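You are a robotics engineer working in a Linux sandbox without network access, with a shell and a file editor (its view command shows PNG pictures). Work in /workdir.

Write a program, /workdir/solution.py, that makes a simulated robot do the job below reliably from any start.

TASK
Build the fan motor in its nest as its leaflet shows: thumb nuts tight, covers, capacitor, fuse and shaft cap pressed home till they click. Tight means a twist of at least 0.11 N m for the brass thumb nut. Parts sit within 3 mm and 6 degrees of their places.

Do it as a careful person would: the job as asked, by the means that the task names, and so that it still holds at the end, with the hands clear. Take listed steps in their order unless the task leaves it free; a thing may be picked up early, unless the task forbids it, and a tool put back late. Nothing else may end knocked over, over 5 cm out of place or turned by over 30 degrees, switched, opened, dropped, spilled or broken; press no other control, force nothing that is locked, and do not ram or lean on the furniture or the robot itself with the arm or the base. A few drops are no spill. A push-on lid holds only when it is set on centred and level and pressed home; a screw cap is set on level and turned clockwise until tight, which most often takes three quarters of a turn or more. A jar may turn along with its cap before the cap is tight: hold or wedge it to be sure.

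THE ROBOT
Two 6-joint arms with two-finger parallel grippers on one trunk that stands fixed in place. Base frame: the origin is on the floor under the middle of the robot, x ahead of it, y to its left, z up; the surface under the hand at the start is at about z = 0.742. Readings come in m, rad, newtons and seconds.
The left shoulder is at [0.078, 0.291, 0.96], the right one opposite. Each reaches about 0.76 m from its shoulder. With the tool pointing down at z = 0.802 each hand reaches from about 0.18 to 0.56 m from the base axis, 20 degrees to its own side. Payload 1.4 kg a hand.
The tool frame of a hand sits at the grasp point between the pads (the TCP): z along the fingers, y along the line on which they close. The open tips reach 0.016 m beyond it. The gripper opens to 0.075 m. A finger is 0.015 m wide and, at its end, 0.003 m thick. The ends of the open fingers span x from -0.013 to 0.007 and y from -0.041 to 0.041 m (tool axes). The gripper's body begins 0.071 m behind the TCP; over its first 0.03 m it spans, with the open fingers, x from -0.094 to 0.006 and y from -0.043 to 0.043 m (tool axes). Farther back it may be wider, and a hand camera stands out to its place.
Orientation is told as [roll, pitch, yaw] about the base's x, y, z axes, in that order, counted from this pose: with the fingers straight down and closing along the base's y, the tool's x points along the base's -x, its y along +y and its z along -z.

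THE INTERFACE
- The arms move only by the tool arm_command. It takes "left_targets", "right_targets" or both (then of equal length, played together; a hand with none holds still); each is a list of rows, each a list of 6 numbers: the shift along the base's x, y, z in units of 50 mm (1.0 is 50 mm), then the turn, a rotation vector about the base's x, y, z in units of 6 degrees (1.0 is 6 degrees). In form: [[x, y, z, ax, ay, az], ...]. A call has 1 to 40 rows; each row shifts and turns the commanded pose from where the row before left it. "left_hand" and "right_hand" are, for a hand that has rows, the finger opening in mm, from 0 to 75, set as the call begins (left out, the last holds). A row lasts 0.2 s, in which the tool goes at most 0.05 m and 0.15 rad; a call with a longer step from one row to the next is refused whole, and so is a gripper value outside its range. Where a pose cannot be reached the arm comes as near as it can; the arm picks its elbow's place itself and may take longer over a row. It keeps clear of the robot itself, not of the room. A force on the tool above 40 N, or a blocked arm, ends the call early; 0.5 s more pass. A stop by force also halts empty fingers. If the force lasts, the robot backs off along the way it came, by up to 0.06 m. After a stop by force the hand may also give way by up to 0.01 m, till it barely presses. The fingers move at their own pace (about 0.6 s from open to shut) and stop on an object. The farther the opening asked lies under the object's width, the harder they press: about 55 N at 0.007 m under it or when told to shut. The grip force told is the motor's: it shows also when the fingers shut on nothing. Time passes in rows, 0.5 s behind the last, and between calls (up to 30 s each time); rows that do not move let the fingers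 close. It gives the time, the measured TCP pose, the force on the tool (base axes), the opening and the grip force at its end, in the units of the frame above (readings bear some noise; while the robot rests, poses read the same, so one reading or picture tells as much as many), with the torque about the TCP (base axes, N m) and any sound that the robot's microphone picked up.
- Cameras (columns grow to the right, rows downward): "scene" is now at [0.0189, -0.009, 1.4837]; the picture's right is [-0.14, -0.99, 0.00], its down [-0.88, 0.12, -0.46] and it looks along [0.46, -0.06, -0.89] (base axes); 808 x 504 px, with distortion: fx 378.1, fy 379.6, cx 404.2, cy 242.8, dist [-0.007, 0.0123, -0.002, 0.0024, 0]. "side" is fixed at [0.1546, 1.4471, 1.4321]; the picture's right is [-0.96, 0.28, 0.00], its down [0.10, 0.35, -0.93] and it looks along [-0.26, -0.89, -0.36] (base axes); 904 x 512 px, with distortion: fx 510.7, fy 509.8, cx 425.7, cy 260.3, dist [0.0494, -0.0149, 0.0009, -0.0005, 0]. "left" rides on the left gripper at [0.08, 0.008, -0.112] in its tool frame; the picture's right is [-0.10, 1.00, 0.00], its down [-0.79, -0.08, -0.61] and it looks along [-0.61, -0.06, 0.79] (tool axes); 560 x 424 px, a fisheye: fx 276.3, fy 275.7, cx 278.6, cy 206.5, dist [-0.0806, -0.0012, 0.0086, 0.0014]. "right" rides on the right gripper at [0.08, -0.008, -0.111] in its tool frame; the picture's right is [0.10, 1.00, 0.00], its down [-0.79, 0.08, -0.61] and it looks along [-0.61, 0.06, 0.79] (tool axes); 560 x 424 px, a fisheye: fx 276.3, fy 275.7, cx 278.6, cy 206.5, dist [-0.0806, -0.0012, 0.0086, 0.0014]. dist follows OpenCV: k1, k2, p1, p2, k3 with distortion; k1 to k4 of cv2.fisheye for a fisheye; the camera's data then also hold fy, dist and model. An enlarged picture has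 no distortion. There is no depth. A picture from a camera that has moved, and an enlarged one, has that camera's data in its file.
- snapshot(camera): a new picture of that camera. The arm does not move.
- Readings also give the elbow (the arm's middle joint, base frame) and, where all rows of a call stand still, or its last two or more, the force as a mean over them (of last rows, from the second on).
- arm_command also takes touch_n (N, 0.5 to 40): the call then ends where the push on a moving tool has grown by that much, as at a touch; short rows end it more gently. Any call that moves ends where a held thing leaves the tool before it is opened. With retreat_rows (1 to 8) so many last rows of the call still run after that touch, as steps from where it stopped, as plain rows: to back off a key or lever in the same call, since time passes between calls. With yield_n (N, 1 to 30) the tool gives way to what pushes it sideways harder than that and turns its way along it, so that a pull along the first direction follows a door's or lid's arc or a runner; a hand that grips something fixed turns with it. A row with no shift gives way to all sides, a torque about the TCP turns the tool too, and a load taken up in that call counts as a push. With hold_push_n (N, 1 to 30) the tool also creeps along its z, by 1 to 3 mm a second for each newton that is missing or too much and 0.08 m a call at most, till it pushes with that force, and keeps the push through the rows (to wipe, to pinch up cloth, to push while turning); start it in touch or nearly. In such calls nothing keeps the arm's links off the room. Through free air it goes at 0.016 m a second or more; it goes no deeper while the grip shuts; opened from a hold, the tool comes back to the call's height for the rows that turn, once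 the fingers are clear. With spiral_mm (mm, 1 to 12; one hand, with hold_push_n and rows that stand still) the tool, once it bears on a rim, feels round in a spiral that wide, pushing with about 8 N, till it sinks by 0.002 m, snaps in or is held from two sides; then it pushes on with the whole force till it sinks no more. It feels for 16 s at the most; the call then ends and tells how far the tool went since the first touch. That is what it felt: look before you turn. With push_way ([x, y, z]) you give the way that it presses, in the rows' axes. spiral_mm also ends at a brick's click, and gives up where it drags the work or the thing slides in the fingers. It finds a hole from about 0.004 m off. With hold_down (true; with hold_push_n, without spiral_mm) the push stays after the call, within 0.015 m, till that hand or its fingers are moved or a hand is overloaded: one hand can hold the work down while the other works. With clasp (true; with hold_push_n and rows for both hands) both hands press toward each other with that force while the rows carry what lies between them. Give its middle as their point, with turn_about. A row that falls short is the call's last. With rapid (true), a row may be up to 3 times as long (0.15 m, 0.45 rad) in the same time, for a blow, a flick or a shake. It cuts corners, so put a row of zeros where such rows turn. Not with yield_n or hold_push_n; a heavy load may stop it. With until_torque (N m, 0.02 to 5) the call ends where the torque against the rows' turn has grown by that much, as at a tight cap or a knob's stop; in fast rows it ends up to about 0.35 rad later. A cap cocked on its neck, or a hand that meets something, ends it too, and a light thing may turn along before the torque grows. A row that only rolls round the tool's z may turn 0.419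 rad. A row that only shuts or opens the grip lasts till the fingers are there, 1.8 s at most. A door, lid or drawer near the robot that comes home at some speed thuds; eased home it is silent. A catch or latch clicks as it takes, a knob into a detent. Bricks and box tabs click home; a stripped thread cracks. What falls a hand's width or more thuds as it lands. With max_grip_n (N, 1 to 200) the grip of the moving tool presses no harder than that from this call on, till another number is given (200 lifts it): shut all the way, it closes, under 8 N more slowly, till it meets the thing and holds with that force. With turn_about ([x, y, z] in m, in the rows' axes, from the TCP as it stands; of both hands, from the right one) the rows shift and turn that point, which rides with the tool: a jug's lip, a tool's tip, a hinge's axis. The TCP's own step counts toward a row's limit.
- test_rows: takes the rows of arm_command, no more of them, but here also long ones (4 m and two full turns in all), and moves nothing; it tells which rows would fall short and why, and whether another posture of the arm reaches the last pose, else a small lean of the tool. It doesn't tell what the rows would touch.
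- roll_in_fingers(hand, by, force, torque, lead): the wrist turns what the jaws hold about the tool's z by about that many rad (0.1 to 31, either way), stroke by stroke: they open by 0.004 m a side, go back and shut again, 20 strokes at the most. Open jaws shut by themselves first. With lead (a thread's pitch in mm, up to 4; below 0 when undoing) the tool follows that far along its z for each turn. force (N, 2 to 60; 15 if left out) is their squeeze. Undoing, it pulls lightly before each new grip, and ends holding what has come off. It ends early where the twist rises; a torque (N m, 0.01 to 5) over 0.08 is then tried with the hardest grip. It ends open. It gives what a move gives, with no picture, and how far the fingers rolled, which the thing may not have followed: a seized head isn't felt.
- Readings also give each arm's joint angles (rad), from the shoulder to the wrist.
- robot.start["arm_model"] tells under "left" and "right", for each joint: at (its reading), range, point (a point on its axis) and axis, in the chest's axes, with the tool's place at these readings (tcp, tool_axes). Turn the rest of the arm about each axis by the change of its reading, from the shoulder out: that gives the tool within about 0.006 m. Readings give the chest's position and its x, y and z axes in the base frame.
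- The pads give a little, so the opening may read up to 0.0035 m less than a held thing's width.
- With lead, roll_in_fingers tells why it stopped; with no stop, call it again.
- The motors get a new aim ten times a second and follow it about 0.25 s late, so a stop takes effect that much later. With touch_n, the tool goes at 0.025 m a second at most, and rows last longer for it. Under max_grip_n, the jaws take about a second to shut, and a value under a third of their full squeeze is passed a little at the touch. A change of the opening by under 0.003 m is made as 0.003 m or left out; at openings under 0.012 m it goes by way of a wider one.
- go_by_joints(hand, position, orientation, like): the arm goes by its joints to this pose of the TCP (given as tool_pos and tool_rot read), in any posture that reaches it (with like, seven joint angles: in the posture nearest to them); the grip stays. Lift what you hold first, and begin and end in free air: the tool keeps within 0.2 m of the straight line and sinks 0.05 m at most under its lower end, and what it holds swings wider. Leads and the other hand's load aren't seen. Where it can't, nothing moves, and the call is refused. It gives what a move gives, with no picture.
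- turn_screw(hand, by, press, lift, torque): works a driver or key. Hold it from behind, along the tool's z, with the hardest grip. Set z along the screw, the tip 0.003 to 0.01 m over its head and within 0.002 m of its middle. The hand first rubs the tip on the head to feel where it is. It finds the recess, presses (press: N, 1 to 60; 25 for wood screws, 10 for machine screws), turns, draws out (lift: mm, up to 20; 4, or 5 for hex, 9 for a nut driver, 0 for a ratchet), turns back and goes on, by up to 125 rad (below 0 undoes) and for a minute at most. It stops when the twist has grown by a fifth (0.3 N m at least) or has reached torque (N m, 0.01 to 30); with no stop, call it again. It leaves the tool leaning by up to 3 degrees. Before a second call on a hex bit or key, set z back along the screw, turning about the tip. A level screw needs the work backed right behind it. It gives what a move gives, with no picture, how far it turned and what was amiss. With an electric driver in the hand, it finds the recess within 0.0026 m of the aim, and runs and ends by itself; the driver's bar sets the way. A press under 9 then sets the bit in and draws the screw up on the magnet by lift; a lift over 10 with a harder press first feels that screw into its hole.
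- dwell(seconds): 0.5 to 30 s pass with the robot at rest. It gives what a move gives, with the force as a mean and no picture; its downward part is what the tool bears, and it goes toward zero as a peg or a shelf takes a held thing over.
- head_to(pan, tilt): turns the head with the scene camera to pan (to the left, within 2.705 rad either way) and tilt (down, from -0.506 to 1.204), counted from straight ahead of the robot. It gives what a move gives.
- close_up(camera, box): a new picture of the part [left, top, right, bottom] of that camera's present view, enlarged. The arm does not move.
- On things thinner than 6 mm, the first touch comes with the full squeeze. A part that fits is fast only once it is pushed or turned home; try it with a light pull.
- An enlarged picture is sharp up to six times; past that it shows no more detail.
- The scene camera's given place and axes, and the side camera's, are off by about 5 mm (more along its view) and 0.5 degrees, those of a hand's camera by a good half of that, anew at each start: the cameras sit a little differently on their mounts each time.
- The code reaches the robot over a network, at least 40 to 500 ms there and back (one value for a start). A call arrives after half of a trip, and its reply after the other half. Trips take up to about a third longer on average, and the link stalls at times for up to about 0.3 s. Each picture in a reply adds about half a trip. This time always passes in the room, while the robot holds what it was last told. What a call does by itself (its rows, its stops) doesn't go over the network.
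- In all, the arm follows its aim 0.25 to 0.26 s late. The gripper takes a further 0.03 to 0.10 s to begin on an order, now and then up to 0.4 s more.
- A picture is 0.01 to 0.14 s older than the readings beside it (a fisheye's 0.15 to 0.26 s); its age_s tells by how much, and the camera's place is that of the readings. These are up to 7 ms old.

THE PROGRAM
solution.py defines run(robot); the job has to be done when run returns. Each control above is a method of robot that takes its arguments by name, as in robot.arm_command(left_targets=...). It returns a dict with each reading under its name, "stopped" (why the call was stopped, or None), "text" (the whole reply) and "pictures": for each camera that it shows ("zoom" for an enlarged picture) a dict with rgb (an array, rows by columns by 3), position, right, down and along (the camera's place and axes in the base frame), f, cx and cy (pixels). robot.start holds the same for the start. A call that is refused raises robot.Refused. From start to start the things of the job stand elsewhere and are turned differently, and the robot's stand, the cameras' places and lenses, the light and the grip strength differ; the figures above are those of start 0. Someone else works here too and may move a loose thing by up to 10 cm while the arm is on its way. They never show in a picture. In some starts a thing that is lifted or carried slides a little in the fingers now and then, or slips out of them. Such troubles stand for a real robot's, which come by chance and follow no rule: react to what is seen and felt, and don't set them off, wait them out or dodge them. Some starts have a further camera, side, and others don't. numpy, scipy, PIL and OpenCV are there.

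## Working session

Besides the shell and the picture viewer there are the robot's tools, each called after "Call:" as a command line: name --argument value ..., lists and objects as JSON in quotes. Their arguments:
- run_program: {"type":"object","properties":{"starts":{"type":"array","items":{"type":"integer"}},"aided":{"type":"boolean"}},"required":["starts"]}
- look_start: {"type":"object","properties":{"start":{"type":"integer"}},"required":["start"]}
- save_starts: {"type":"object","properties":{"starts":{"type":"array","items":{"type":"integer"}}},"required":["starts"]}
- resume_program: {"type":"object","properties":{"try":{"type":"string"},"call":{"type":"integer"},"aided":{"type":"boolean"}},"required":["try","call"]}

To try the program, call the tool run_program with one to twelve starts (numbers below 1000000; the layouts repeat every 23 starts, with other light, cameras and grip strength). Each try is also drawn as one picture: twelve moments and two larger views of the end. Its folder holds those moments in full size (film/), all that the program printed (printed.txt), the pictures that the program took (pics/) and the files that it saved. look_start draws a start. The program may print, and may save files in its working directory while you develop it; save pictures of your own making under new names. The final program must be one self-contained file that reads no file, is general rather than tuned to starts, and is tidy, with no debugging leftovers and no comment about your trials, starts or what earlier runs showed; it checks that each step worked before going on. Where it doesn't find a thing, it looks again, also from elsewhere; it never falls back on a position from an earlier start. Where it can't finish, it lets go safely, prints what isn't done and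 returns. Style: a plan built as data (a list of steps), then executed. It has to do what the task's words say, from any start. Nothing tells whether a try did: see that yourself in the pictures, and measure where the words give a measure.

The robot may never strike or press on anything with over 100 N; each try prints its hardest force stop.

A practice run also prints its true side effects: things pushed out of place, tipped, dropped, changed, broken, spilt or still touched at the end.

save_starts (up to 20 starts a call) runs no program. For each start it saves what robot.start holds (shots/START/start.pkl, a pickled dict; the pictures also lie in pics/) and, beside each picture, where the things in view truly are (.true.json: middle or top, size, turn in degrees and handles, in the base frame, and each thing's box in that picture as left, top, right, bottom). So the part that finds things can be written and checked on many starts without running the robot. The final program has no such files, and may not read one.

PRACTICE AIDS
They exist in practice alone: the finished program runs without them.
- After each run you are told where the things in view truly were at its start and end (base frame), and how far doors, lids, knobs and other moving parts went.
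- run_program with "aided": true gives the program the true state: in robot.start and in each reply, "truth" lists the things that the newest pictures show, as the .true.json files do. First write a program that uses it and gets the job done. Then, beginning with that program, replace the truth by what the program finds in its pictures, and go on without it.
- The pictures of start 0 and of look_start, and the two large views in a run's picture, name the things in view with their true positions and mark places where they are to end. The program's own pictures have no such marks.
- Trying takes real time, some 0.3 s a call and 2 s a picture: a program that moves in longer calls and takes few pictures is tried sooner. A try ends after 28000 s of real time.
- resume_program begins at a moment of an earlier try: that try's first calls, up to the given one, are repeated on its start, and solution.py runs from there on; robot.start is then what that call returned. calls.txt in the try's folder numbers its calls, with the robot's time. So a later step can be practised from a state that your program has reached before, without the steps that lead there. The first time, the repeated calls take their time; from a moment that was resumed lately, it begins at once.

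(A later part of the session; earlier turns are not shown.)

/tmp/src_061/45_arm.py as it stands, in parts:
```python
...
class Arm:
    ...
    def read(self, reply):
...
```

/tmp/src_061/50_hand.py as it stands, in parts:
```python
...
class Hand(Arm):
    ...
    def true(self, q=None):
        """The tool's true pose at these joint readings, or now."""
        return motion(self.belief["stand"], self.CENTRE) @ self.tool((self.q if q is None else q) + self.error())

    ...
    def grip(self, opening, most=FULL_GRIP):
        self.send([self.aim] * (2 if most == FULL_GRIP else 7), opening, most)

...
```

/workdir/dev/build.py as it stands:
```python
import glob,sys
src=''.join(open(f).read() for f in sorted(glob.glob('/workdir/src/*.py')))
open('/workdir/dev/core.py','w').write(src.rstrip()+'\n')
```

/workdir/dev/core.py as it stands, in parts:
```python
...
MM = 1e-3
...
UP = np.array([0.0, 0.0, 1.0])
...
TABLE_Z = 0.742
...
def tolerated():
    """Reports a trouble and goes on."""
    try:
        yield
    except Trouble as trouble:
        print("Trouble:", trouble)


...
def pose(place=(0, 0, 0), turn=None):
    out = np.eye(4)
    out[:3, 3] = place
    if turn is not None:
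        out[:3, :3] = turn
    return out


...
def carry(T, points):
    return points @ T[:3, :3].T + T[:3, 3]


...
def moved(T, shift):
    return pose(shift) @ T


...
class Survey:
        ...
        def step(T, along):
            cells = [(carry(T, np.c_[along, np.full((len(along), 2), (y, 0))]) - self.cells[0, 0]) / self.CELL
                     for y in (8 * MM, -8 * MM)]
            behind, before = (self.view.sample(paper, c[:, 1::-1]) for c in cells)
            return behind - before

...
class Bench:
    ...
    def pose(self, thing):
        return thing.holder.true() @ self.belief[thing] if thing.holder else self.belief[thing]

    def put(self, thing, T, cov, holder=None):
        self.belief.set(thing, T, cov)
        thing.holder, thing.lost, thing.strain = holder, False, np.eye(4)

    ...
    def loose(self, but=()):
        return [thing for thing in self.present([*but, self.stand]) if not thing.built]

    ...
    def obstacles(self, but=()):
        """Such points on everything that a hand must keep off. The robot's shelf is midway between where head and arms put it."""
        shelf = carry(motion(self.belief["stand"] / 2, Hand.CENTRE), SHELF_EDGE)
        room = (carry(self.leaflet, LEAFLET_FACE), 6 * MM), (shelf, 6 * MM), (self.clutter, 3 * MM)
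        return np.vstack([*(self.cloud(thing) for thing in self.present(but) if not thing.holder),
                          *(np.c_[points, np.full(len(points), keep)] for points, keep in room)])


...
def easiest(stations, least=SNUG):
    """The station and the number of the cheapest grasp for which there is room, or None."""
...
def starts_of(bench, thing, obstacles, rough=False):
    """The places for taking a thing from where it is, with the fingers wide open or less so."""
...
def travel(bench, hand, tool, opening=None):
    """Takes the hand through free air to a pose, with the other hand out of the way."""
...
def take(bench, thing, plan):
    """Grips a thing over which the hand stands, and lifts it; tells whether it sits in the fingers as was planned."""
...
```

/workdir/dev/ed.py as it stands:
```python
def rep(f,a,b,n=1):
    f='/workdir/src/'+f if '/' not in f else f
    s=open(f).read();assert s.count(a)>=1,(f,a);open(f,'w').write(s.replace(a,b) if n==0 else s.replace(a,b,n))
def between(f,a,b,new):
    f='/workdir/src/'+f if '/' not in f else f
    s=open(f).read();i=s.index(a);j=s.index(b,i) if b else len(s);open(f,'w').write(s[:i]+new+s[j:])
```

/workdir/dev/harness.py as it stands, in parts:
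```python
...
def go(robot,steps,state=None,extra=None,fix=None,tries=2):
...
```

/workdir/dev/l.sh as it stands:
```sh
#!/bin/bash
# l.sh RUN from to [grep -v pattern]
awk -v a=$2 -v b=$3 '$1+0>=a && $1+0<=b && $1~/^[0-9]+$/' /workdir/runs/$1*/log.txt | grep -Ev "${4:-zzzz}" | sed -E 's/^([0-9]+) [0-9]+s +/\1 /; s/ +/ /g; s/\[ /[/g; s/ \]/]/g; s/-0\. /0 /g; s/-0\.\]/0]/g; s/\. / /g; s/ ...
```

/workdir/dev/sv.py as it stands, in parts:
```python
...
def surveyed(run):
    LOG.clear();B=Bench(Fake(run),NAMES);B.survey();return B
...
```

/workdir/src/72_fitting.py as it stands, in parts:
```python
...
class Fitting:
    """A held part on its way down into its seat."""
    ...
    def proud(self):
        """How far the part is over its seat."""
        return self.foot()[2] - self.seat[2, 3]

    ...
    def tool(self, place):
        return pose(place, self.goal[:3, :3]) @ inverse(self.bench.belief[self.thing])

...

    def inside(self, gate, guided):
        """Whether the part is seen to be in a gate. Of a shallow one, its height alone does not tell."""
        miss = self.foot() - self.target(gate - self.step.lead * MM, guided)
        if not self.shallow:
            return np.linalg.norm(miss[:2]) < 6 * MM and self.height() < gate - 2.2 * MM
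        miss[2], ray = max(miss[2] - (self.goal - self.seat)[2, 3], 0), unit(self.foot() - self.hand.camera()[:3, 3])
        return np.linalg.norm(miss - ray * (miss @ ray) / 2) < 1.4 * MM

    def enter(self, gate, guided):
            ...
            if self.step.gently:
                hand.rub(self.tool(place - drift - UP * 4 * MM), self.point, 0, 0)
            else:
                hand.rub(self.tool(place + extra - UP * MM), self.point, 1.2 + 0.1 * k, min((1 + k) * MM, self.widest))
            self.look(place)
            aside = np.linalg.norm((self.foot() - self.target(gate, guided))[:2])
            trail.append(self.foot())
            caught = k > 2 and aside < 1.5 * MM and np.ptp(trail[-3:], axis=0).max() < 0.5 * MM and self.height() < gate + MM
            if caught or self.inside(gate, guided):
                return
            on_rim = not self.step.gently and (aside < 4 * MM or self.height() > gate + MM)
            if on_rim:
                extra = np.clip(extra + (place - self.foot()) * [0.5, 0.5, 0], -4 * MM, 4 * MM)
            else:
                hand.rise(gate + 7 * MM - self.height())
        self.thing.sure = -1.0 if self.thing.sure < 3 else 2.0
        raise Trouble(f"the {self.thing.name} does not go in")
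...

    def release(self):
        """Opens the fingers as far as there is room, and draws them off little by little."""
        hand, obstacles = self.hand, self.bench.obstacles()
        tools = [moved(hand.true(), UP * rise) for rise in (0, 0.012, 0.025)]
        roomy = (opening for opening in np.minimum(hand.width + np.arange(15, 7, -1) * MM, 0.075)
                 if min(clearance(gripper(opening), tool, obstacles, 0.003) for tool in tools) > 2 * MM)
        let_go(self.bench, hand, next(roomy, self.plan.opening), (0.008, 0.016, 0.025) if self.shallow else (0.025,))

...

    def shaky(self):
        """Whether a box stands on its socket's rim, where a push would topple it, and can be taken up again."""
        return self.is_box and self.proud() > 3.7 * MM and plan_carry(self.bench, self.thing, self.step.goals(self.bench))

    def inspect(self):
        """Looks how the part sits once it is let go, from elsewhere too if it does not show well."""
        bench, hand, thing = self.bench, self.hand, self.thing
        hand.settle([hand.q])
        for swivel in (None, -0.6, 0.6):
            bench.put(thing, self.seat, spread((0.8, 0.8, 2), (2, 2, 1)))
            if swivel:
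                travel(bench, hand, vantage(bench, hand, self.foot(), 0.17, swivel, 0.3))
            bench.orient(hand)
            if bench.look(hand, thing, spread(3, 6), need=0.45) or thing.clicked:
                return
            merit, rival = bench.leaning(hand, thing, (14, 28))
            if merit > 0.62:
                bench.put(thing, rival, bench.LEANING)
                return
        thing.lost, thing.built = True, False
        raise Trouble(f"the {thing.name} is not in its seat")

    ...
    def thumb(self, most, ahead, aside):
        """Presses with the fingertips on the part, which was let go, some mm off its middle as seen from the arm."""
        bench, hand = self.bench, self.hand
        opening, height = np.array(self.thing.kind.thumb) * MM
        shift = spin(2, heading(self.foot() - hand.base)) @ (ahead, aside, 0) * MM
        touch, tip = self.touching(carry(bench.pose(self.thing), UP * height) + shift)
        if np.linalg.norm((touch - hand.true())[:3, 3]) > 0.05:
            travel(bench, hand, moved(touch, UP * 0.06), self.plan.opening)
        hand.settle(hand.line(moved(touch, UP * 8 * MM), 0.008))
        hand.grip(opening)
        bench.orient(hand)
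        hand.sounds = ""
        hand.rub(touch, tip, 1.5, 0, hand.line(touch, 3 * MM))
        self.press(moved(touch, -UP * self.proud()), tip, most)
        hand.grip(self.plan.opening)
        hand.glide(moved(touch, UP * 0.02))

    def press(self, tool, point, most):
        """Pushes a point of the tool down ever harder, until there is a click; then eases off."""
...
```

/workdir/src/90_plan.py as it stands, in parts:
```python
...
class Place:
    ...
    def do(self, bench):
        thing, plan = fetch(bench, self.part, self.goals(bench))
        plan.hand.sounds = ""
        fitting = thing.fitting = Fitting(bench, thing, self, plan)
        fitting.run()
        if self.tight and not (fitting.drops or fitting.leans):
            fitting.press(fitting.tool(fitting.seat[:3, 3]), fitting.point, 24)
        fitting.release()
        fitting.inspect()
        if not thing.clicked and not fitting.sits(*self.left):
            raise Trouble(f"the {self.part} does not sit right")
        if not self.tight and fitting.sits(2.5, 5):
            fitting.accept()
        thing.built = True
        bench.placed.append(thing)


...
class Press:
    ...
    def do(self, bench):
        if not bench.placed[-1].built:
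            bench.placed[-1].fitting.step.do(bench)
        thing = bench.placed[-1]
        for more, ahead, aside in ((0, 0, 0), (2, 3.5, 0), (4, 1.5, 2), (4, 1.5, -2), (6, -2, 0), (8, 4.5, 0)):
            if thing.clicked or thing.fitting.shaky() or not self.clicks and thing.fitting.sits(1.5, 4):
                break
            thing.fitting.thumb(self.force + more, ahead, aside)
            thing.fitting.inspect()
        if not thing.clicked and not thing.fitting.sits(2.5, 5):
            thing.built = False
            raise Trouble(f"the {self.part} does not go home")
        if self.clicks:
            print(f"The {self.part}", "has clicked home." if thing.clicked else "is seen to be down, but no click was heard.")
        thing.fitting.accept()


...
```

```bash
cd /workdir/dev && python - <<'E'
from ed import *
s=open('../src/72_fitting.py').read();a=s.index('    def shaky');b=s.index('    def inspect(self):')
open('../src/72_fitting.py','w').write(s[:a]+s[b:])
rep('72_fitting.py','''    def release(self):''','''    def set_in(self):
        """Brings the held part into its seat, lets it go and looks at it."""
        self.hand.sounds = ""
        self.run()
        if self.step.tight and not (self.drops or self.leans):
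            self.press(self.tool(self.seat[:3, 3]), self.point, 24)
        self.release()
        self.inspect()

    def mend(self):
        """While a box stands on its socket's rim, where a push would topple it, takes it by the same grasp and sets it in anew."""
        bench, hand, thing = self.bench, self.hand, self.thing
        for _ in range(2):
            if thing.clicked or not self.is_box or self.proud() < 3.7 * MM:
                break
            middles = (carry(T, thing.kind.middle) for T in (bench.pose(thing), self.goal))
            bench.put(thing, moved(self.goal, np.subtract(*middles)), bench.ON_TABLE)
            self.come_over(bench.pose(thing) @ self.plan.grasp)
            hand.grip(self.plan.width + 9 * MM)
            with tolerated():
                take(bench, thing, self.plan)
            if thing.holder:
                self.set_in()
            else:
                self.inspect()

    def come_over(self, tool):
        if np.linalg.norm((tool - self.hand.true())[:3, 3]) > 0.05:
            travel(self.bench, self.hand, moved(tool, UP * 0.06), self.plan.opening)

    def release(self):''')
rep('72_fitting.py','''        if np.linalg.norm((touch - hand.true())[:3, 3]) > 0.05:
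            travel(bench, hand, moved(touch, UP * 0.06), self.plan.opening)
''','''        self.come_over(touch)
''')
rep('72_fitting.py','''    def inside(self, gate, guided):''','''    def inside(self, gate, guided, within=1.4):''')
rep('72_fitting.py','''(miss @ ray) / 2) < 1.4 * MM''','''(miss @ ray) / 2) < within * MM''')
rep('72_fitting.py','''            if caught or self.inside(gate, guided):''','''            if caught or self.inside(gate, guided, min(0.7 + 0.3 * k, 1.4) if self.leans else 1.4):''')
rep('90_plan.py','''        plan.hand.sounds = ""
        fitting = thing.fitting = Fitting(bench, thing, self, plan)
        fitting.run()
        if self.tight and not (fitting.drops or fitting.leans):
            fitting.press(fitting.tool(fitting.seat[:3, 3]), fitting.point, 24)
        fitting.release()
        fitting.inspect()
''','''        fitting = thing.fitting = Fitting(bench, thing, self, plan)
        fitting.set_in()
''')
rep('90_plan.py','''            if thing.clicked or thing.fitting.shaky() or not self.clicks''','''            thing.fitting.mend()
            if thing.clicked or not self.clicks''')
E
cd ..; python dev/build.py; sed -n '/def grip/,/^$/p' src/50_hand.py src/45_arm.py; grep -n "def way_out" -A5 src/*.py; python - <<'E'
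import numpy as np
ray=np.array([0,.62,-.78])
for m in((-.5,-1.1,16.7),(-.3,-.7,16.2),(-.5,-.8,15.6),(-.4,-1.5,16.3),(-.4,-.2,15.8),(.2,-2.1,17.2),(-.5,-.4,15.9)):
    v=np.array([m[0],m[1],max(m[2]-14.6-1.25,0)]);print(m,round(np.linalg.norm(v-ray*(v@ray)/2),2))
E
cat > solution.py <<'E'
import sys;sys.path.insert(0,'/workdir/dev')
from harness import *
def fix(B):
    for t in B.things:
        if t.fitting:t.fitting.is_box=t.kind.turns==2
def run(robot): go(robot,[6],('061_start209',174),fix=fix,tries=1)
E
```

```text
    def grip(self, opening, most=FULL_GRIP):
        self.send([self.aim] * (2 if most == FULL_GRIP else 7), opening, most)

src/50_hand.py:5:def way_out(tool):
src/50_hand.py-6-    """The direction in which open fingers come off what lies between them: up, and sideways too if the hand is rolled."""
src/50_hand.py-7-    closing = tool[:3, 1]
src/50_hand.py-8-    return unit(UP - closing * closing[2]) if abs(closing[2]) > 0.2 else UP
src/50_hand.py-9-
src/50_hand.py-10-
(-0.5, -1.1, 16.7) 0.91
(-0.3, -0.7, 16.2) 0.57
(-0.5, -0.8, 15.6) 0.84
(-0.4, -1.5, 16.3) 1.17
(-0.4, -0.2, 15.8) 0.43
(0.2, -2.1, 17.2) 1.45
(-0.5, -0.4, 15.9) 0.59
```

```bash
cd /workdir/dev && python - <<'E'
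from ed import *
rep('72_fitting.py','''            middles = (carry(T, thing.kind.middle) for T in (bench.pose(thing), self.goal))
''','''            thing.built, middles = False, [carry(T, thing.kind.middle) for T in (bench.pose(thing), self.goal)]
''')
rep('72_fitting.py','''            else:
                self.inspect()

''','''            else:
                self.inspect()
            thing.built = True

''')
E
cd ..; python dev/build.py; cd dev; cat > k11.py <<'E'
# clutter rims: does any loose thing lose its grasp?
from sv import *
for run in sys.argv[1:]:
    B=surveyed(run);full=B.clutter;rim=np.abs(full[:,2]-TABLE_Z-.045)<1e-9;o=[]
    for t in B.loose()+[B.stand]*(not B.stand.lost):
        if not rim.any() or np.linalg.norm((full[rim]-B.pose(t)[:3,3])[:,:2],axis=1).min()>.2:continue
        c=[]
        for B.clutter in(full[~rim],full):
            e=easiest(sum(starts_of(B,t,B.obstacles(B.loose()+[B.stand])),[])) or t.kind.radius<.03 and easiest(sum(starts_of(B,t,B.obstacles(B.loose()+[B.stand]),True),[]));c.append(round(float(e[0].cost[e[1]]),1) if e else 99)
        if c[1]>c[0]+.3:o.append((t.name,*c))
    n=B.pose(B.nest)[:3,3]
    print(run,int(run.split('start')[1])%23,rim.sum(),'nearest %.2f'%np.linalg.norm((full[rim]-n)[:,:2],axis=1).min(initial=9),o,flush=True)
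E
(timeout 900 python k11.py $(ls ../runs | grep -E "^(061|056)") > /tmp/k11.out 2>&1 &)
```

```text
(no output)
```

Call:
resume_program --try "061_start209" --call 174

```text
start 209: the program ran to its end; ended at 547 s after 70 calls; force stops 0; side effects: none; picture: runs/062_start209/film.png
truly, at the start (base frame, m): stator middle [0.425, 0.133, 0.763], turned -100.0 degrees; rotor middle [0.674, -0.06, 0.809], turned -100.0 degrees; front motor shield middle [0.643, -0.232, 0.756], turned 15.0 degrees; bronze bush middle [0.278, -0.043, 0.752], turned -5.0 degrees; felt ring middle [0.549, 0.079, 0.75], turned 139.0 degrees; red spacer middle [0.296, 0.035, 0.748], turned 85.0 degrees; bronze bush middle [0.456, -0.079, 0.752], turned 23.0 degrees; felt ring middle [0.372, 0.018, 0.75], turned 121.0 degrees; red spacer middle [0.416, -0.061, 0.748], turned -86.0 degrees; brass thumb nut middle [0.587, -0.134, 0.749], turned 159.0 degrees; brass thumb nut middle [0.533, -0.161, 0.749], turned 165.0 degrees; brass thumb nut middle [0.621, 0.012, 0.749], turned -139.0 degrees; brass thumb nut middle [0.559, -0.197, 0.749], turned 137.0 degrees; black bearing cover middle [0.359, -0.077, 0.754], turned -48.0 degrees; blue bearing cover middle [0.464, -0.137, 0.754], turned 134.0 degrees; black capacitor middle [0.504, -0.244, 0.751], turned 13.0 degrees
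truly, at the end (base frame, m): stator middle [0.425, 0.133, 0.763], turned -100.0 degrees; rotor middle [0.674, -0.06, 0.809], turned -100.0 degrees; front motor shield middle [0.643, -0.232, 0.756], turned 15.0 degrees; bronze bush middle [0.278, -0.043, 0.752], turned -5.0 degrees; felt ring middle [0.549, 0.079, 0.75], turned 139.0 degrees; red spacer middle [0.296, 0.035, 0.748], turned 85.0 degrees; bronze bush middle [0.456, -0.079, 0.752], turned 23.0 degrees; felt ring middle [0.372, 0.018, 0.75], turned 121.0 degrees; red spacer middle [0.416, -0.061, 0.748], turned -86.0 degrees; brass thumb nut middle [0.587, -0.134, 0.749], turned 159.0 degrees; brass thumb nut middle [0.533, -0.161, 0.749], turned 165.0 degrees; brass thumb nut middle [0.621, 0.012, 0.749], turned -139.0 degrees; brass thumb nut middle [0.559, -0.197, 0.749], turned 137.0 degrees; black bearing cover middle [0.359, -0.077, 0.754], turned -48.0 degrees; blue bearing cover middle [0.464, -0.137, 0.754], turned 134.0 degrees; black capacitor middle [0.559, -0.078, 0.77], turned -45.0 degrees
done 244 calls
```

```bash
cd /workdir; bash dev/l.sh 062_start209 174 244 'see nest|press.push|withdraw' | cut -c1-130; cat /tmp/k11.out
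```

```text
174 ==== STEP 6 press the capacitor home
175 r mend.grip 2 tcp [559.4 -88.3 821.3] F [0.1 0.1 1.2] w27.1 g0 
176 r descend.glide 6 tcp [552.4 -85.7 807.4] F [0.4 0 0.2] w27.1 g0 
177 see capacitor NO sup 0.45 n211 d [-4.2 -2.3 4.9] [-0.4 -0.8 1] at [63.2 1 17.9] tilt [8 0] yaw -180.0
178 r descend.glide 4 tcp [554.7 -88 800.2] F [0.8 0.6 -0.2] w27.1 g0 
179 r home_in.nudge 2 tcp [548.5 -87.8 798.1] F [-1.1 -0.9 -0.8] w27.1 g0 
180 r home_in.nudge 2 tcp [554.1 -86.5 802] F [2.2 0.6 -1.2] w27.1 g0 
181 r descend.glide 5 tcp [554 -85.6 790.4] F [0.3 -0.2 0.3] w27.1 g0 
182 r home_in.nudge 2 tcp [552.9 -87 786.2] F [1.6 -0.7 0.4] w27.1 g0 
183 r home_in.nudge 2 tcp [554.2 -87.5 787.1] F [-0.3 -0.5 0] w27.1 g0 
184 r take.grip 2 tcp [555.3 -87.1 788.9] F [-0.8 -0.4 -0.2] w17.3 g52 
185 r take.settle 20 at [64.7 0.3 50.7] tilt [8 0.3] yaw -179.9 F [1.4 0.6 0] w17.2 g52 
186 see capacitor ok sup 0.73 n219 d [1.3 0.8 2.2] [3.4 -5 -0.4] at [65.3 3.2 52.9] tilt [6.9 -5.6] yaw -179.6
186 marks 6.0>6.0 
188 r travel.settle 31 at [62.8 -7.6 25.2] tilt [8.3 0.4] yaw 180.0 F [-1.3 -0.3 -0.7] w17.2 g52 
190 see capacitor ok sup 0.74 n219 d [0.1 0.1 0.1] [0.1 0 -0.2] at [62.7 -8.8 24.4] tilt [8.3 0.6] yaw 179.8
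191 r line_up.settle 16 at [66 -2.6 28.9] tilt [7.7 -0.5] yaw 180.0 F [-0.1 0 -0.8] w17.2 g52 
193 see capacitor ok sup 0.74 n219 d [-0.1 -0.2 0.1] [-0.4 0.2 0] at [65.2 -3.9 29.5] tilt [7.6 0.1] yaw 179.9
194 r line_up.settle 16 at [64.4 -2.8 22.8] tilt [8.1 -0.1] yaw 179.9 F [-1.9 -0.8 -0.2] w17.2 g52 
196 see capacitor ok sup 0.72 n219 d [-0.1 -0.1 0.2] [0.1 0.1 0] at [63.8 -3 23.6] tilt [8.2 0] yaw 179.9
197 r line_up.settle 16 at [66.9 -1 30.6] tilt [7.7 -0.6] yaw 179.9 F [0 -0.2 0] w17.2 g52 
199 see capacitor ok sup 0.78 n211 d [-0.2 -0.4 0.4] [-0.4 -0.2 0.1] at [67.7 -2.3 31.1] tilt [7.4 -0.3] yaw 179.9
200 r line_up.settle 16 at [62.6 -1.7 18.6] tilt [8.2 0] yaw -179.9 F [2.5 0.7 -0.3] w17.2 g53 
201 r enter.glide 3 at [66.5 -1.6 33.9] tilt [7.7 -0.5] yaw 180.0 F [-0.1 -0.8 -0.8] w17.2 g52 
202 r home_in.nudge 2 at [64.8 -1.9 18] tilt [8.1 -0.2] yaw -179.7 F [-0.1 0.1 -0.4] w17.2 g52 
203 r home_in.nudge 2 at [65.3 -2.6 18.8] tilt [8.1 0] yaw -179.7 F [-3 -2.1 0.4] w17.2 g52 
204 r home_in.nudge 2 at [66.9 0.4 24.6] tilt [7.9 -0.7] yaw -179.7 F [-1.4 -0.5 0] w17.2 g52 
205 r enter.glide 4 at [67.3 1.5 19.1] tilt [7.5 -0.5] yaw 179.9 F [-2.4 -1.1 1.1] w17.2 g52 
206 r enter.rub 15 at [64.5 -1.5 17.6] tilt [8 0] yaw -179.8 F [-0.3 0.3 0.8] w17.2 g52 
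208 see capacitor ok sup 0.68 n215 d [0.6 0.9 -0.7] [1 0.2 -0.4] at [63.4 -1 17.9] tilt [8.7 -0.5] yaw 180.0
209 r enter.rub 15 at [65.9 -1.2 18.1] tilt [8.1 -0.6] yaw -179.8 F [-1.9 -0.5 -0.2] w17.2 g52 
211 see capacitor ok sup 0.71 n218 d [-0.1 0.1 0] [-0.1 0.4 0.1] at [65.2 -1.4 18.8] tilt [8.3 -0.2] yaw -179.6
212 r enter.rub 15 at [67.4 -2.6 19.5] tilt [7.9 0.1] yaw 179.9 F [2.1 0.9 3.6] w17.2 g52 
214 see capacitor ok sup 0.74 n218 d [-0.2 -0.2 0.3] [-0.1 0 0] at [67.5 -3.6 20] tilt [7.9 0.3] yaw 179.8
215 r enter.rub 15 at [70.2 -3 19.5] tilt [7.9 0.3] yaw -180.0 F [-2.3 -0.6 -0.7] w17.2 g52 
217 see capacitor ok sup 0.74 n219 d [0 -0.1 0.1] [-0.3 0.1 0] at [68.9 -4 19.8] tilt [7.8 0.8] yaw -180.0
218 r enter.rub 15 at [64.8 -0.1 15.2] tilt [8 0.1] yaw 180.0 F [1 0.3 2.3] w17.2 g52 
220 see capacitor ok sup 0.68 n213 d [0.1 0.1 -0.1] [0.1 0.2 0.1] at [65.5 -0.6 16] tilt [8.1 0.3] yaw 179.9
221 r release.let_go 2 tcp [554.7 -89.4 785.6] F [-1.4 -0.3 0.2] w17.2 g52 
222 r let_go.grip 2 tcp [554.2 -89.8 784.4] F [0.2 1 0.5] w32.2 g0 
226 r inspect.settle 16 tcp [552.8 -90.6 828.5] F [-2.2 -0.5 0.2] w32.2 g0 
228 see capacitor NO sup 0.50 n256 d [-0.8 -0.8 2.6] [1 1.6 1.1] at [66 0 13] tilt [0 0] yaw -180.0
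228 see capacitor ok sup 0.52 n272 d [-0.3 0.3 1.6] [2.2 2 1.7] at [64.8 0 14.6] tilt [3 -0.1] yaw -178.3
229 r thumb.settle 18 tcp [558.5 -85.6 804.5] F [-0.9 0.2 -0.8] w32.2 g0 
230 r thumb.grip 2 tcp [560.9 -85.2 807.2] F [-0.4 0.5 0.2] w0.0 g39 
232 r thumb.rub 17 tcp [558.2 -83.7 804.8] F [-1.9 -0.8 0.6] w0.0 g39 
237 TEXT heard: snap
239 r thumb.grip 2 tcp [557.1 -80.9 805.7] F [0 0.6 1.3] w24.0 g0 
240 r thumb.glide 6 tcp [559.3 -84.2 826.7] F [-3.7 -2.3 -1.4] w24.0 g0 
241 r inspect.settle 16 tcp [559.7 -84 824.2] F [-1 -0.9 -0.4] w24.0 g0 
243 see capacitor ok sup 0.55 n266 d [-1.5 -1.8 2.9] [0.7 2.1 1.6] at [65.5 -1.7 15] tilt [1.9 1] yaw -178.4
243 PRINT The capacitor has clicked home.
244 r clear_hands.park 26 tcp [114.1 -513.6 1000.5] F [0.7 -0.9 0.3] w24.0 g0 
056_start185 1 231 nearest 0.32 []
056_start187 3 219 nearest 0.32 []
056_start188 4 274 nearest 0.31 [('rotor', 0.1, 2.2)]
056_start190 6 216 nearest 0.31 []
056_start192 8 283 nearest 0.32 []
056_start193 9 286 nearest 0.31 []
056_start195 11 350 nearest 0.32 []
056_start199 15 400 nearest 0.32 [('fuse', 0.6, 0.9)]
056_start200 16 0 nearest 9.00 []
056_start202 18 277 nearest 0.32 []
056_start203 19 161 nearest 0.31 []
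056_start205 21 219 nearest 0.31 []
061_start207 0 342 nearest 0.32 []
061_start209 2 174 nearest 0.31 []
061_start210 3 216 nearest 0.32 []
061_start212 5 252 nearest 0.31 []
061_start214 7 201 nearest 0.31 []
061_start217 10 256 nearest 0.31 []
061_start219 12 101 nearest 0.30 []
061_start220 13 193 nearest 0.31 []
061_start221 14 109 nearest 0.31 []
061_start224 17 179 nearest 0.31 []
061_start227 20 229 nearest 0.31 [('rotor', 0.8, 2.0)]
061_start229 22 161 nearest 0.31 []
```

```bash
cd /workdir; python dev/build.py; cp dev/core.py solution.py; wc solution.py; python -c "
import ast,sys
src=open('solution.py').read()
t=ast.parse(src)
print('ok')
"; python -m pyflakes solution.py 2>&1 | head; grep -n "open(\|pickle\|np.load\|imwrite\|DEBUG\|TODO\|start [0-9]\|run 0[0-9]" solution.py | head -20
```

```text
  2727  17524 141127 solution.py
ok
python3.13: No module named pyflakes
1926:def free_to_open(bench, hand, tool, opening):
1940:    if opening is not None and not free_to_open(bench, hand, hand.true(), opening):
1942:        hand.move(path[:next((k + 2 for k, T in enumerate(hand.true(path)) if free_to_open(bench, hand, T, opening)), None)])
```

```bash
cd /workdir; cat > /tmp/chk.py <<'E'
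import ast, builtins, symtable
src=open('solution.py').read()
t=ast.parse(src)
st=symtable.symtable(src,'s','exec')
glob={s.get_name() for s in st.get_symbols() if s.is_assigned() or s.is_imported() or s.is_namespace()}
used=set()
def walk(tb):
    for s in tb.get_symbols():
        if s.is_referenced() and (s.is_global() or tb.get_type()=='module' or str(tb.get_type()).endswith('MODULE')):
            used.add(s.get_name())
            if s.get_name() not in glob and not hasattr(builtins,s.get_name()):
                print('undefined',s.get_name(),'in',tb.get_name())
    for c in tb.get_children(): walk(c)
walk(st)
print('unused globals',sorted(glob-used))
# attributes
defs={n.name for c in ast.walk(t) if isinstance(c,ast.ClassDef) for n in c.body if isinstance(n,ast.FunctionDef)}
attrs={n.attr for n in ast.walk(t) if isinstance(n,ast.Attribute)}
print('unused methods',sorted(d for d in defs-attrs if not d.startswith('__')))
E
python /tmp/chk.py; grep -n "#" solution.py | head -60; tail -90 solution.py
```

```text
undefined self in top
unused globals ['Wire', 'run', 'side']
unused methods []
37:# ---------------------------------------------------------------- poses
113:# ---------------------------------------------------------------- solids
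268:# ---------------------------------------------------------------- the things of the job
287:    colours: tuple          # dark and bright end of each of its colours, in balanced light
288:    holds: tuple = ()       # how far down, as heights over its foot, the fingertips may reach; the best first
289:    jaws: tuple = (0, 0)    # its width there along x and y
290:    turns: int = 0          # how many turns about z leave it the same; 0 if it is round
292:    stands: bool = True     # whether it is likely to be found standing
294:    marks: tuple = ()       # what tells its ends apart
295:    squash: float = 99.0    # how far under its width the fingers are sent
296:    thumb: tuple = ()       # the opening with which the fingertips press on it, and at what height
297:    weight: float = 0.0     # N
442:# ---------------------------------------------------------------- fitting solids to a picture
684:# ---------------------------------------------------------------- finding things
878:# ---------------------------------------------------------------- what is known, and how well
935:# ---------------------------------------------------------------- an arm
937:FULL_GRIP, LIGHT_GRIP = 200, 9      # N
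949:    STRETCH = np.array([0, -0.49, 1, -0.51, 0, 0])      # bends the elbow and leaves the tool's direction and height
1057:# ---------------------------------------------------------------- a hand: an arm with its errors and its camera
1243:# ---------------------------------------------------------------- the bench: where things are
1253:    hidden: bool = False        # whether only a hand's camera has found it
1254:    sure: float = 0.0           # how sure it is which end is its top
1255:    strain: object = None       # how the fingers squash it
1256:    fitting: object = None      # how it was set in
1257:    home: object = None         # where it was first taken from
1258:    missed: tuple = ()          # tool poses at which it could not be gripped
1311:    # ------------------------------------------------------------ looking from the head
1371:    # ------------------------------------------------------------ looking from a hand
1527:    # ------------------------------------------------------------ room
1556:# ---------------------------------------------------------------- choosing grasps
1570:    rough: bool = False     # whether the hand may be rolled, and come nearer to its limits
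1571:    taken: bool = False     # whether the thing is in the fingers already
1881:# ---------------------------------------------------------------- getting about
1977:# ---------------------------------------------------------------- taking and setting down
2212:# ---------------------------------------------------------------- fitting a part
2443:# ---------------------------------------------------------------- screwing a nut down
2445:TIGHT = 0.125       # N m
2448:LIGHT_HOLD = 14.8 * MM      # a harder grip would rock the motor in a long stroke
2539:# ---------------------------------------------------------------- the plan
2570:    seat: tuple             # where its foot ends, in the nest's frame (mm)
2571:    gates: tuple            # heights of its foot at which it has to find a way in (mm)
2572:    guide: str = "nest"     # what it meets at the first gate
2573:    over: float = 0.0       # the height of what it must be lifted over, if that is above the first gate (mm)
2574:    drops: tuple = (0,)     # how far over its seat it may be let go, where the fingers cannot follow (mm)
2575:    tilts: tuple = (0,)     # how far it may lean about the nest's y when let go, to keep the fingers off the posts (deg)
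2576:    lead: float = 4.0       # how far it slips into a gate without being pushed (mm)
2577:    tight: bool = False     # whether it has to be pushed in
2578:    left: tuple = (2.5, 5)  # how far over its seat (mm) and how much cocked (deg) it may be left
2579:    gently: bool = False    # whether its guide is loose, and must not be rubbed on
2644:    force: float = 28.0     # N, at first; later tries are harder and off the middle, in case the part is cocked

@dataclass
class Press:
    """Press a part home, if it is not yet: till it clicks or, if it has no catch, till it is seen to be down."""
    part: str
    clicks: bool = True
    force: float = 28.0     # N, at first; later tries are harder and off the middle, in case the part is cocked

    def __str__(self):
        return f"press the {self.part} home"

    def do(self, bench):
        if not bench.placed[-1].built:
            bench.placed[-1].fitting.step.do(bench)
        thing = bench.placed[-1]
        for more, ahead, aside in ((0, 0, 0), (2, 3.5, 0), (4, 1.5, 2), (4, 1.5, -2), (6, -2, 0), (8, 4.5, 0)):
            thing.fitting.mend()
            if thing.clicked or not self.clicks and thing.fitting.sits(1.5, 4):
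                break
            thing.fitting.thumb(self.force + more, ahead, aside)
            thing.fitting.inspect()
        if not thing.clicked and not thing.fitting.sits(2.5, 5):
            thing.built = False
            raise Trouble(f"the {self.part} does not go home")
        if self.clicks:
            print(f"The {self.part}", "has clicked home." if thing.clicked else "is seen to be down, but no click was heard.")
        thing.fitting.accept()


@dataclass
class Screw:
    """Screw the nut that was set on last down tight."""
    seat: tuple

    def __str__(self):
        return "screw the thumb nut tight"

    def do(self, bench):
        twist = screw_down(bench, bench.last_built("nut"), carry(bench.pose(bench.nest), np.array(self.seat) * MM))
        print(f"A thumb nut is tight at {twist:.2f} N m.")


TRIES = 7
SHAFT_TOP = 149.3
PLAN = [
    Look(), Calibrate("left"), Calibrate("right"),
    Place("fuse", (-66, 0, 13), (17,), tilts=(0, -4, -8), lead=2.6, tight=True, left=(12, 10)), Press("fuse"),
    Place("capacitor", (66, 0, 13), (17,), tilts=(0, 4, 8), lead=2.4, tight=True, left=(12, 10)), Press("capacitor"),
    Place("bush", (0, 0, 13), (23.1,), lead=1.2, tight=True, left=(12, 5)), Press("bush", clicks=False),
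    Place("felt ring", (0, 0, 13), (33,), drops=(10, 14), tight=True, left=(12, 22)),
    Press("felt ring", clicks=False, force=4),
    Place("black cover", (0, 0, 13), (29,), "felt ring", drops=(0, 3, 6, 10), tight=True, left=(12, 5)), Press("black cover"),
    Place("spacer", (0, 0, 35.5), (38,), "black cover", lead=2.5, left=(4.5, 16)), Press("spacer", clicks=False, force=2),
    Gather(),
    Place("stator", (0, 0, 38), (88,)),
    Place("rotor", (0, 0, 14.3), (47.5,), "spacer", over=80, gently=True),
    Place("spacer", (0, 0, 70), (SHAFT_TOP,), "rotor", drops=(0, 4, 8)),
    Place("shield", (0, 0, 68), (133.5, 100), "rotor"),
    *(step for x, y in POSTS for step in (Place("nut", (x, y, 92.3), (100,)), Screw((x, y, 86.8)))),
    Place("bush", (0, 0, 86.8), (SHAFT_TOP,), "rotor", tight=True, left=(12, 5)), Press("bush", clicks=False),
    Place("felt ring", (0, 0, 86.8), (106.8,), "rotor", over=SHAFT_TOP, drops=(10, 14), tight=True, left=(12, 22)),
    Press("felt ring", clicks=False, force=4),
    Place("blue cover", (0, 0, 86.8), (128.8, 102.8), "rotor", over=SHAFT_TOP, drops=(0, 3, 6, 10), tight=True, left=(12, 5)),
    Press("blue cover"),
    Place("shaft cap", (0, 0, 129.5), (SHAFT_TOP,), "rotor", tight=True, left=(12, 5)), Press("shaft cap"),
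    PutBack(),
]


def perform(bench, step):
    """Does a step, with a fresh look at the table after each mishap; tells whether it worked."""
    for _ in range(TRIES):
        with tolerated():
            if not any(hand.burden for hand in bench.hands):
                step.do(bench)
                return True
        with tolerated():
            clear_hands(bench)
            bench.survey()
    return False


def run(robot):
    bench = Bench(robot, [step.part for step in PLAN if isinstance(step, Place)])
    for k, step in enumerate(PLAN):
        if not perform(bench, step):
            print("Not done:", "; ".join(map(str, PLAN[k:])))
            break
    with tolerated():
        clear_hands(bench)
```

```bash
cd /workdir; grep -n "Wire" solution.py src/* | head; grep -n "def top" solution.py; grep -n "for side" solution.py | head -5; ls src; sed -n '/^class Wire/,/^class \|^def /p' solution.py
```

```text
solution.py:245:class Wire(Hull):
solution.py:424:OPEN_FINGERS = [Wire([(x, side * (37.5 + y), z) for x, y, z in line]) for side in (1, -1) for line in (
src/10_solids.py:134:class Wire(Hull):
src/20_models.py:159:OPEN_FINGERS = [Wire([(x, side * (37.5 + y), z) for x, y, z in line]) for side in (1, -1) for line in (
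2585:    def top(self):
337:            *(patch((0, side, 0), -1, deep, [side * y], np.linspace(0.2 * z, 0.8 * z, 21), (0, 0, 0.6)) for side in (1, -1)),
338:            *(patch((side, 0, 0), sign, [side * x], across, np.linspace(low, high, 6)) for side in (1, -1) for sign, low, high in bands))
424:OPEN_FINGERS = [Wire([(x, side * (37.5 + y), z) for x, y, z in line]) for side in (1, -1) for line in (
436:    return [Hull([(x, side * (y + opening_mm / 2), z) for x, y, z in FINGER]) for side in (1, -1)]
1272:        self.hands = [Hand(robot, side, self.belief) for side in ("left", "right")]
00_head.py
10_solids.py
20_models.py
30_vision.py
35_survey.py
40_belief.py
45_arm.py
50_hand.py
55_bench.py
60_planner.py
65_travel.py
70_skills.py
72_fitting.py
75_screw.py
90_plan.py
class Wire(Hull):
    """A line of edge (mm) with no body."""

    def __init__(self, points):
        self.corners = np.asarray(points, float) * MM
        self.bound()

    def hides(self, eye, points, slack):
        return np.zeros(len(points), bool)

    def distance(self, points):
        return np.ones(points.shape[:-1])

    def edges(self, eye, step):
        points, tangents = [], []
        for a, b in zip(self.corners, self.corners[1:]):
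            count = max(1, round(np.linalg.norm(b - a) / step))
            points.append(a + np.outer(np.arange(count) + 0.5, b - a) / count)
            tangents.append(np.tile(unit(b - a), (count, 1)))
        return np.vstack(points), np.vstack(tangents)



# ---------------------------------------------------------------- the things of the job

STANDING, LYING, UPSIDE_DOWN, ON_EDGE = range(4)
ATTITUDES = np.eye(3), spin(1, np.pi / 2), spin(0, np.pi), spin(0, np.pi / 2)


@dataclass
class Mark:
```

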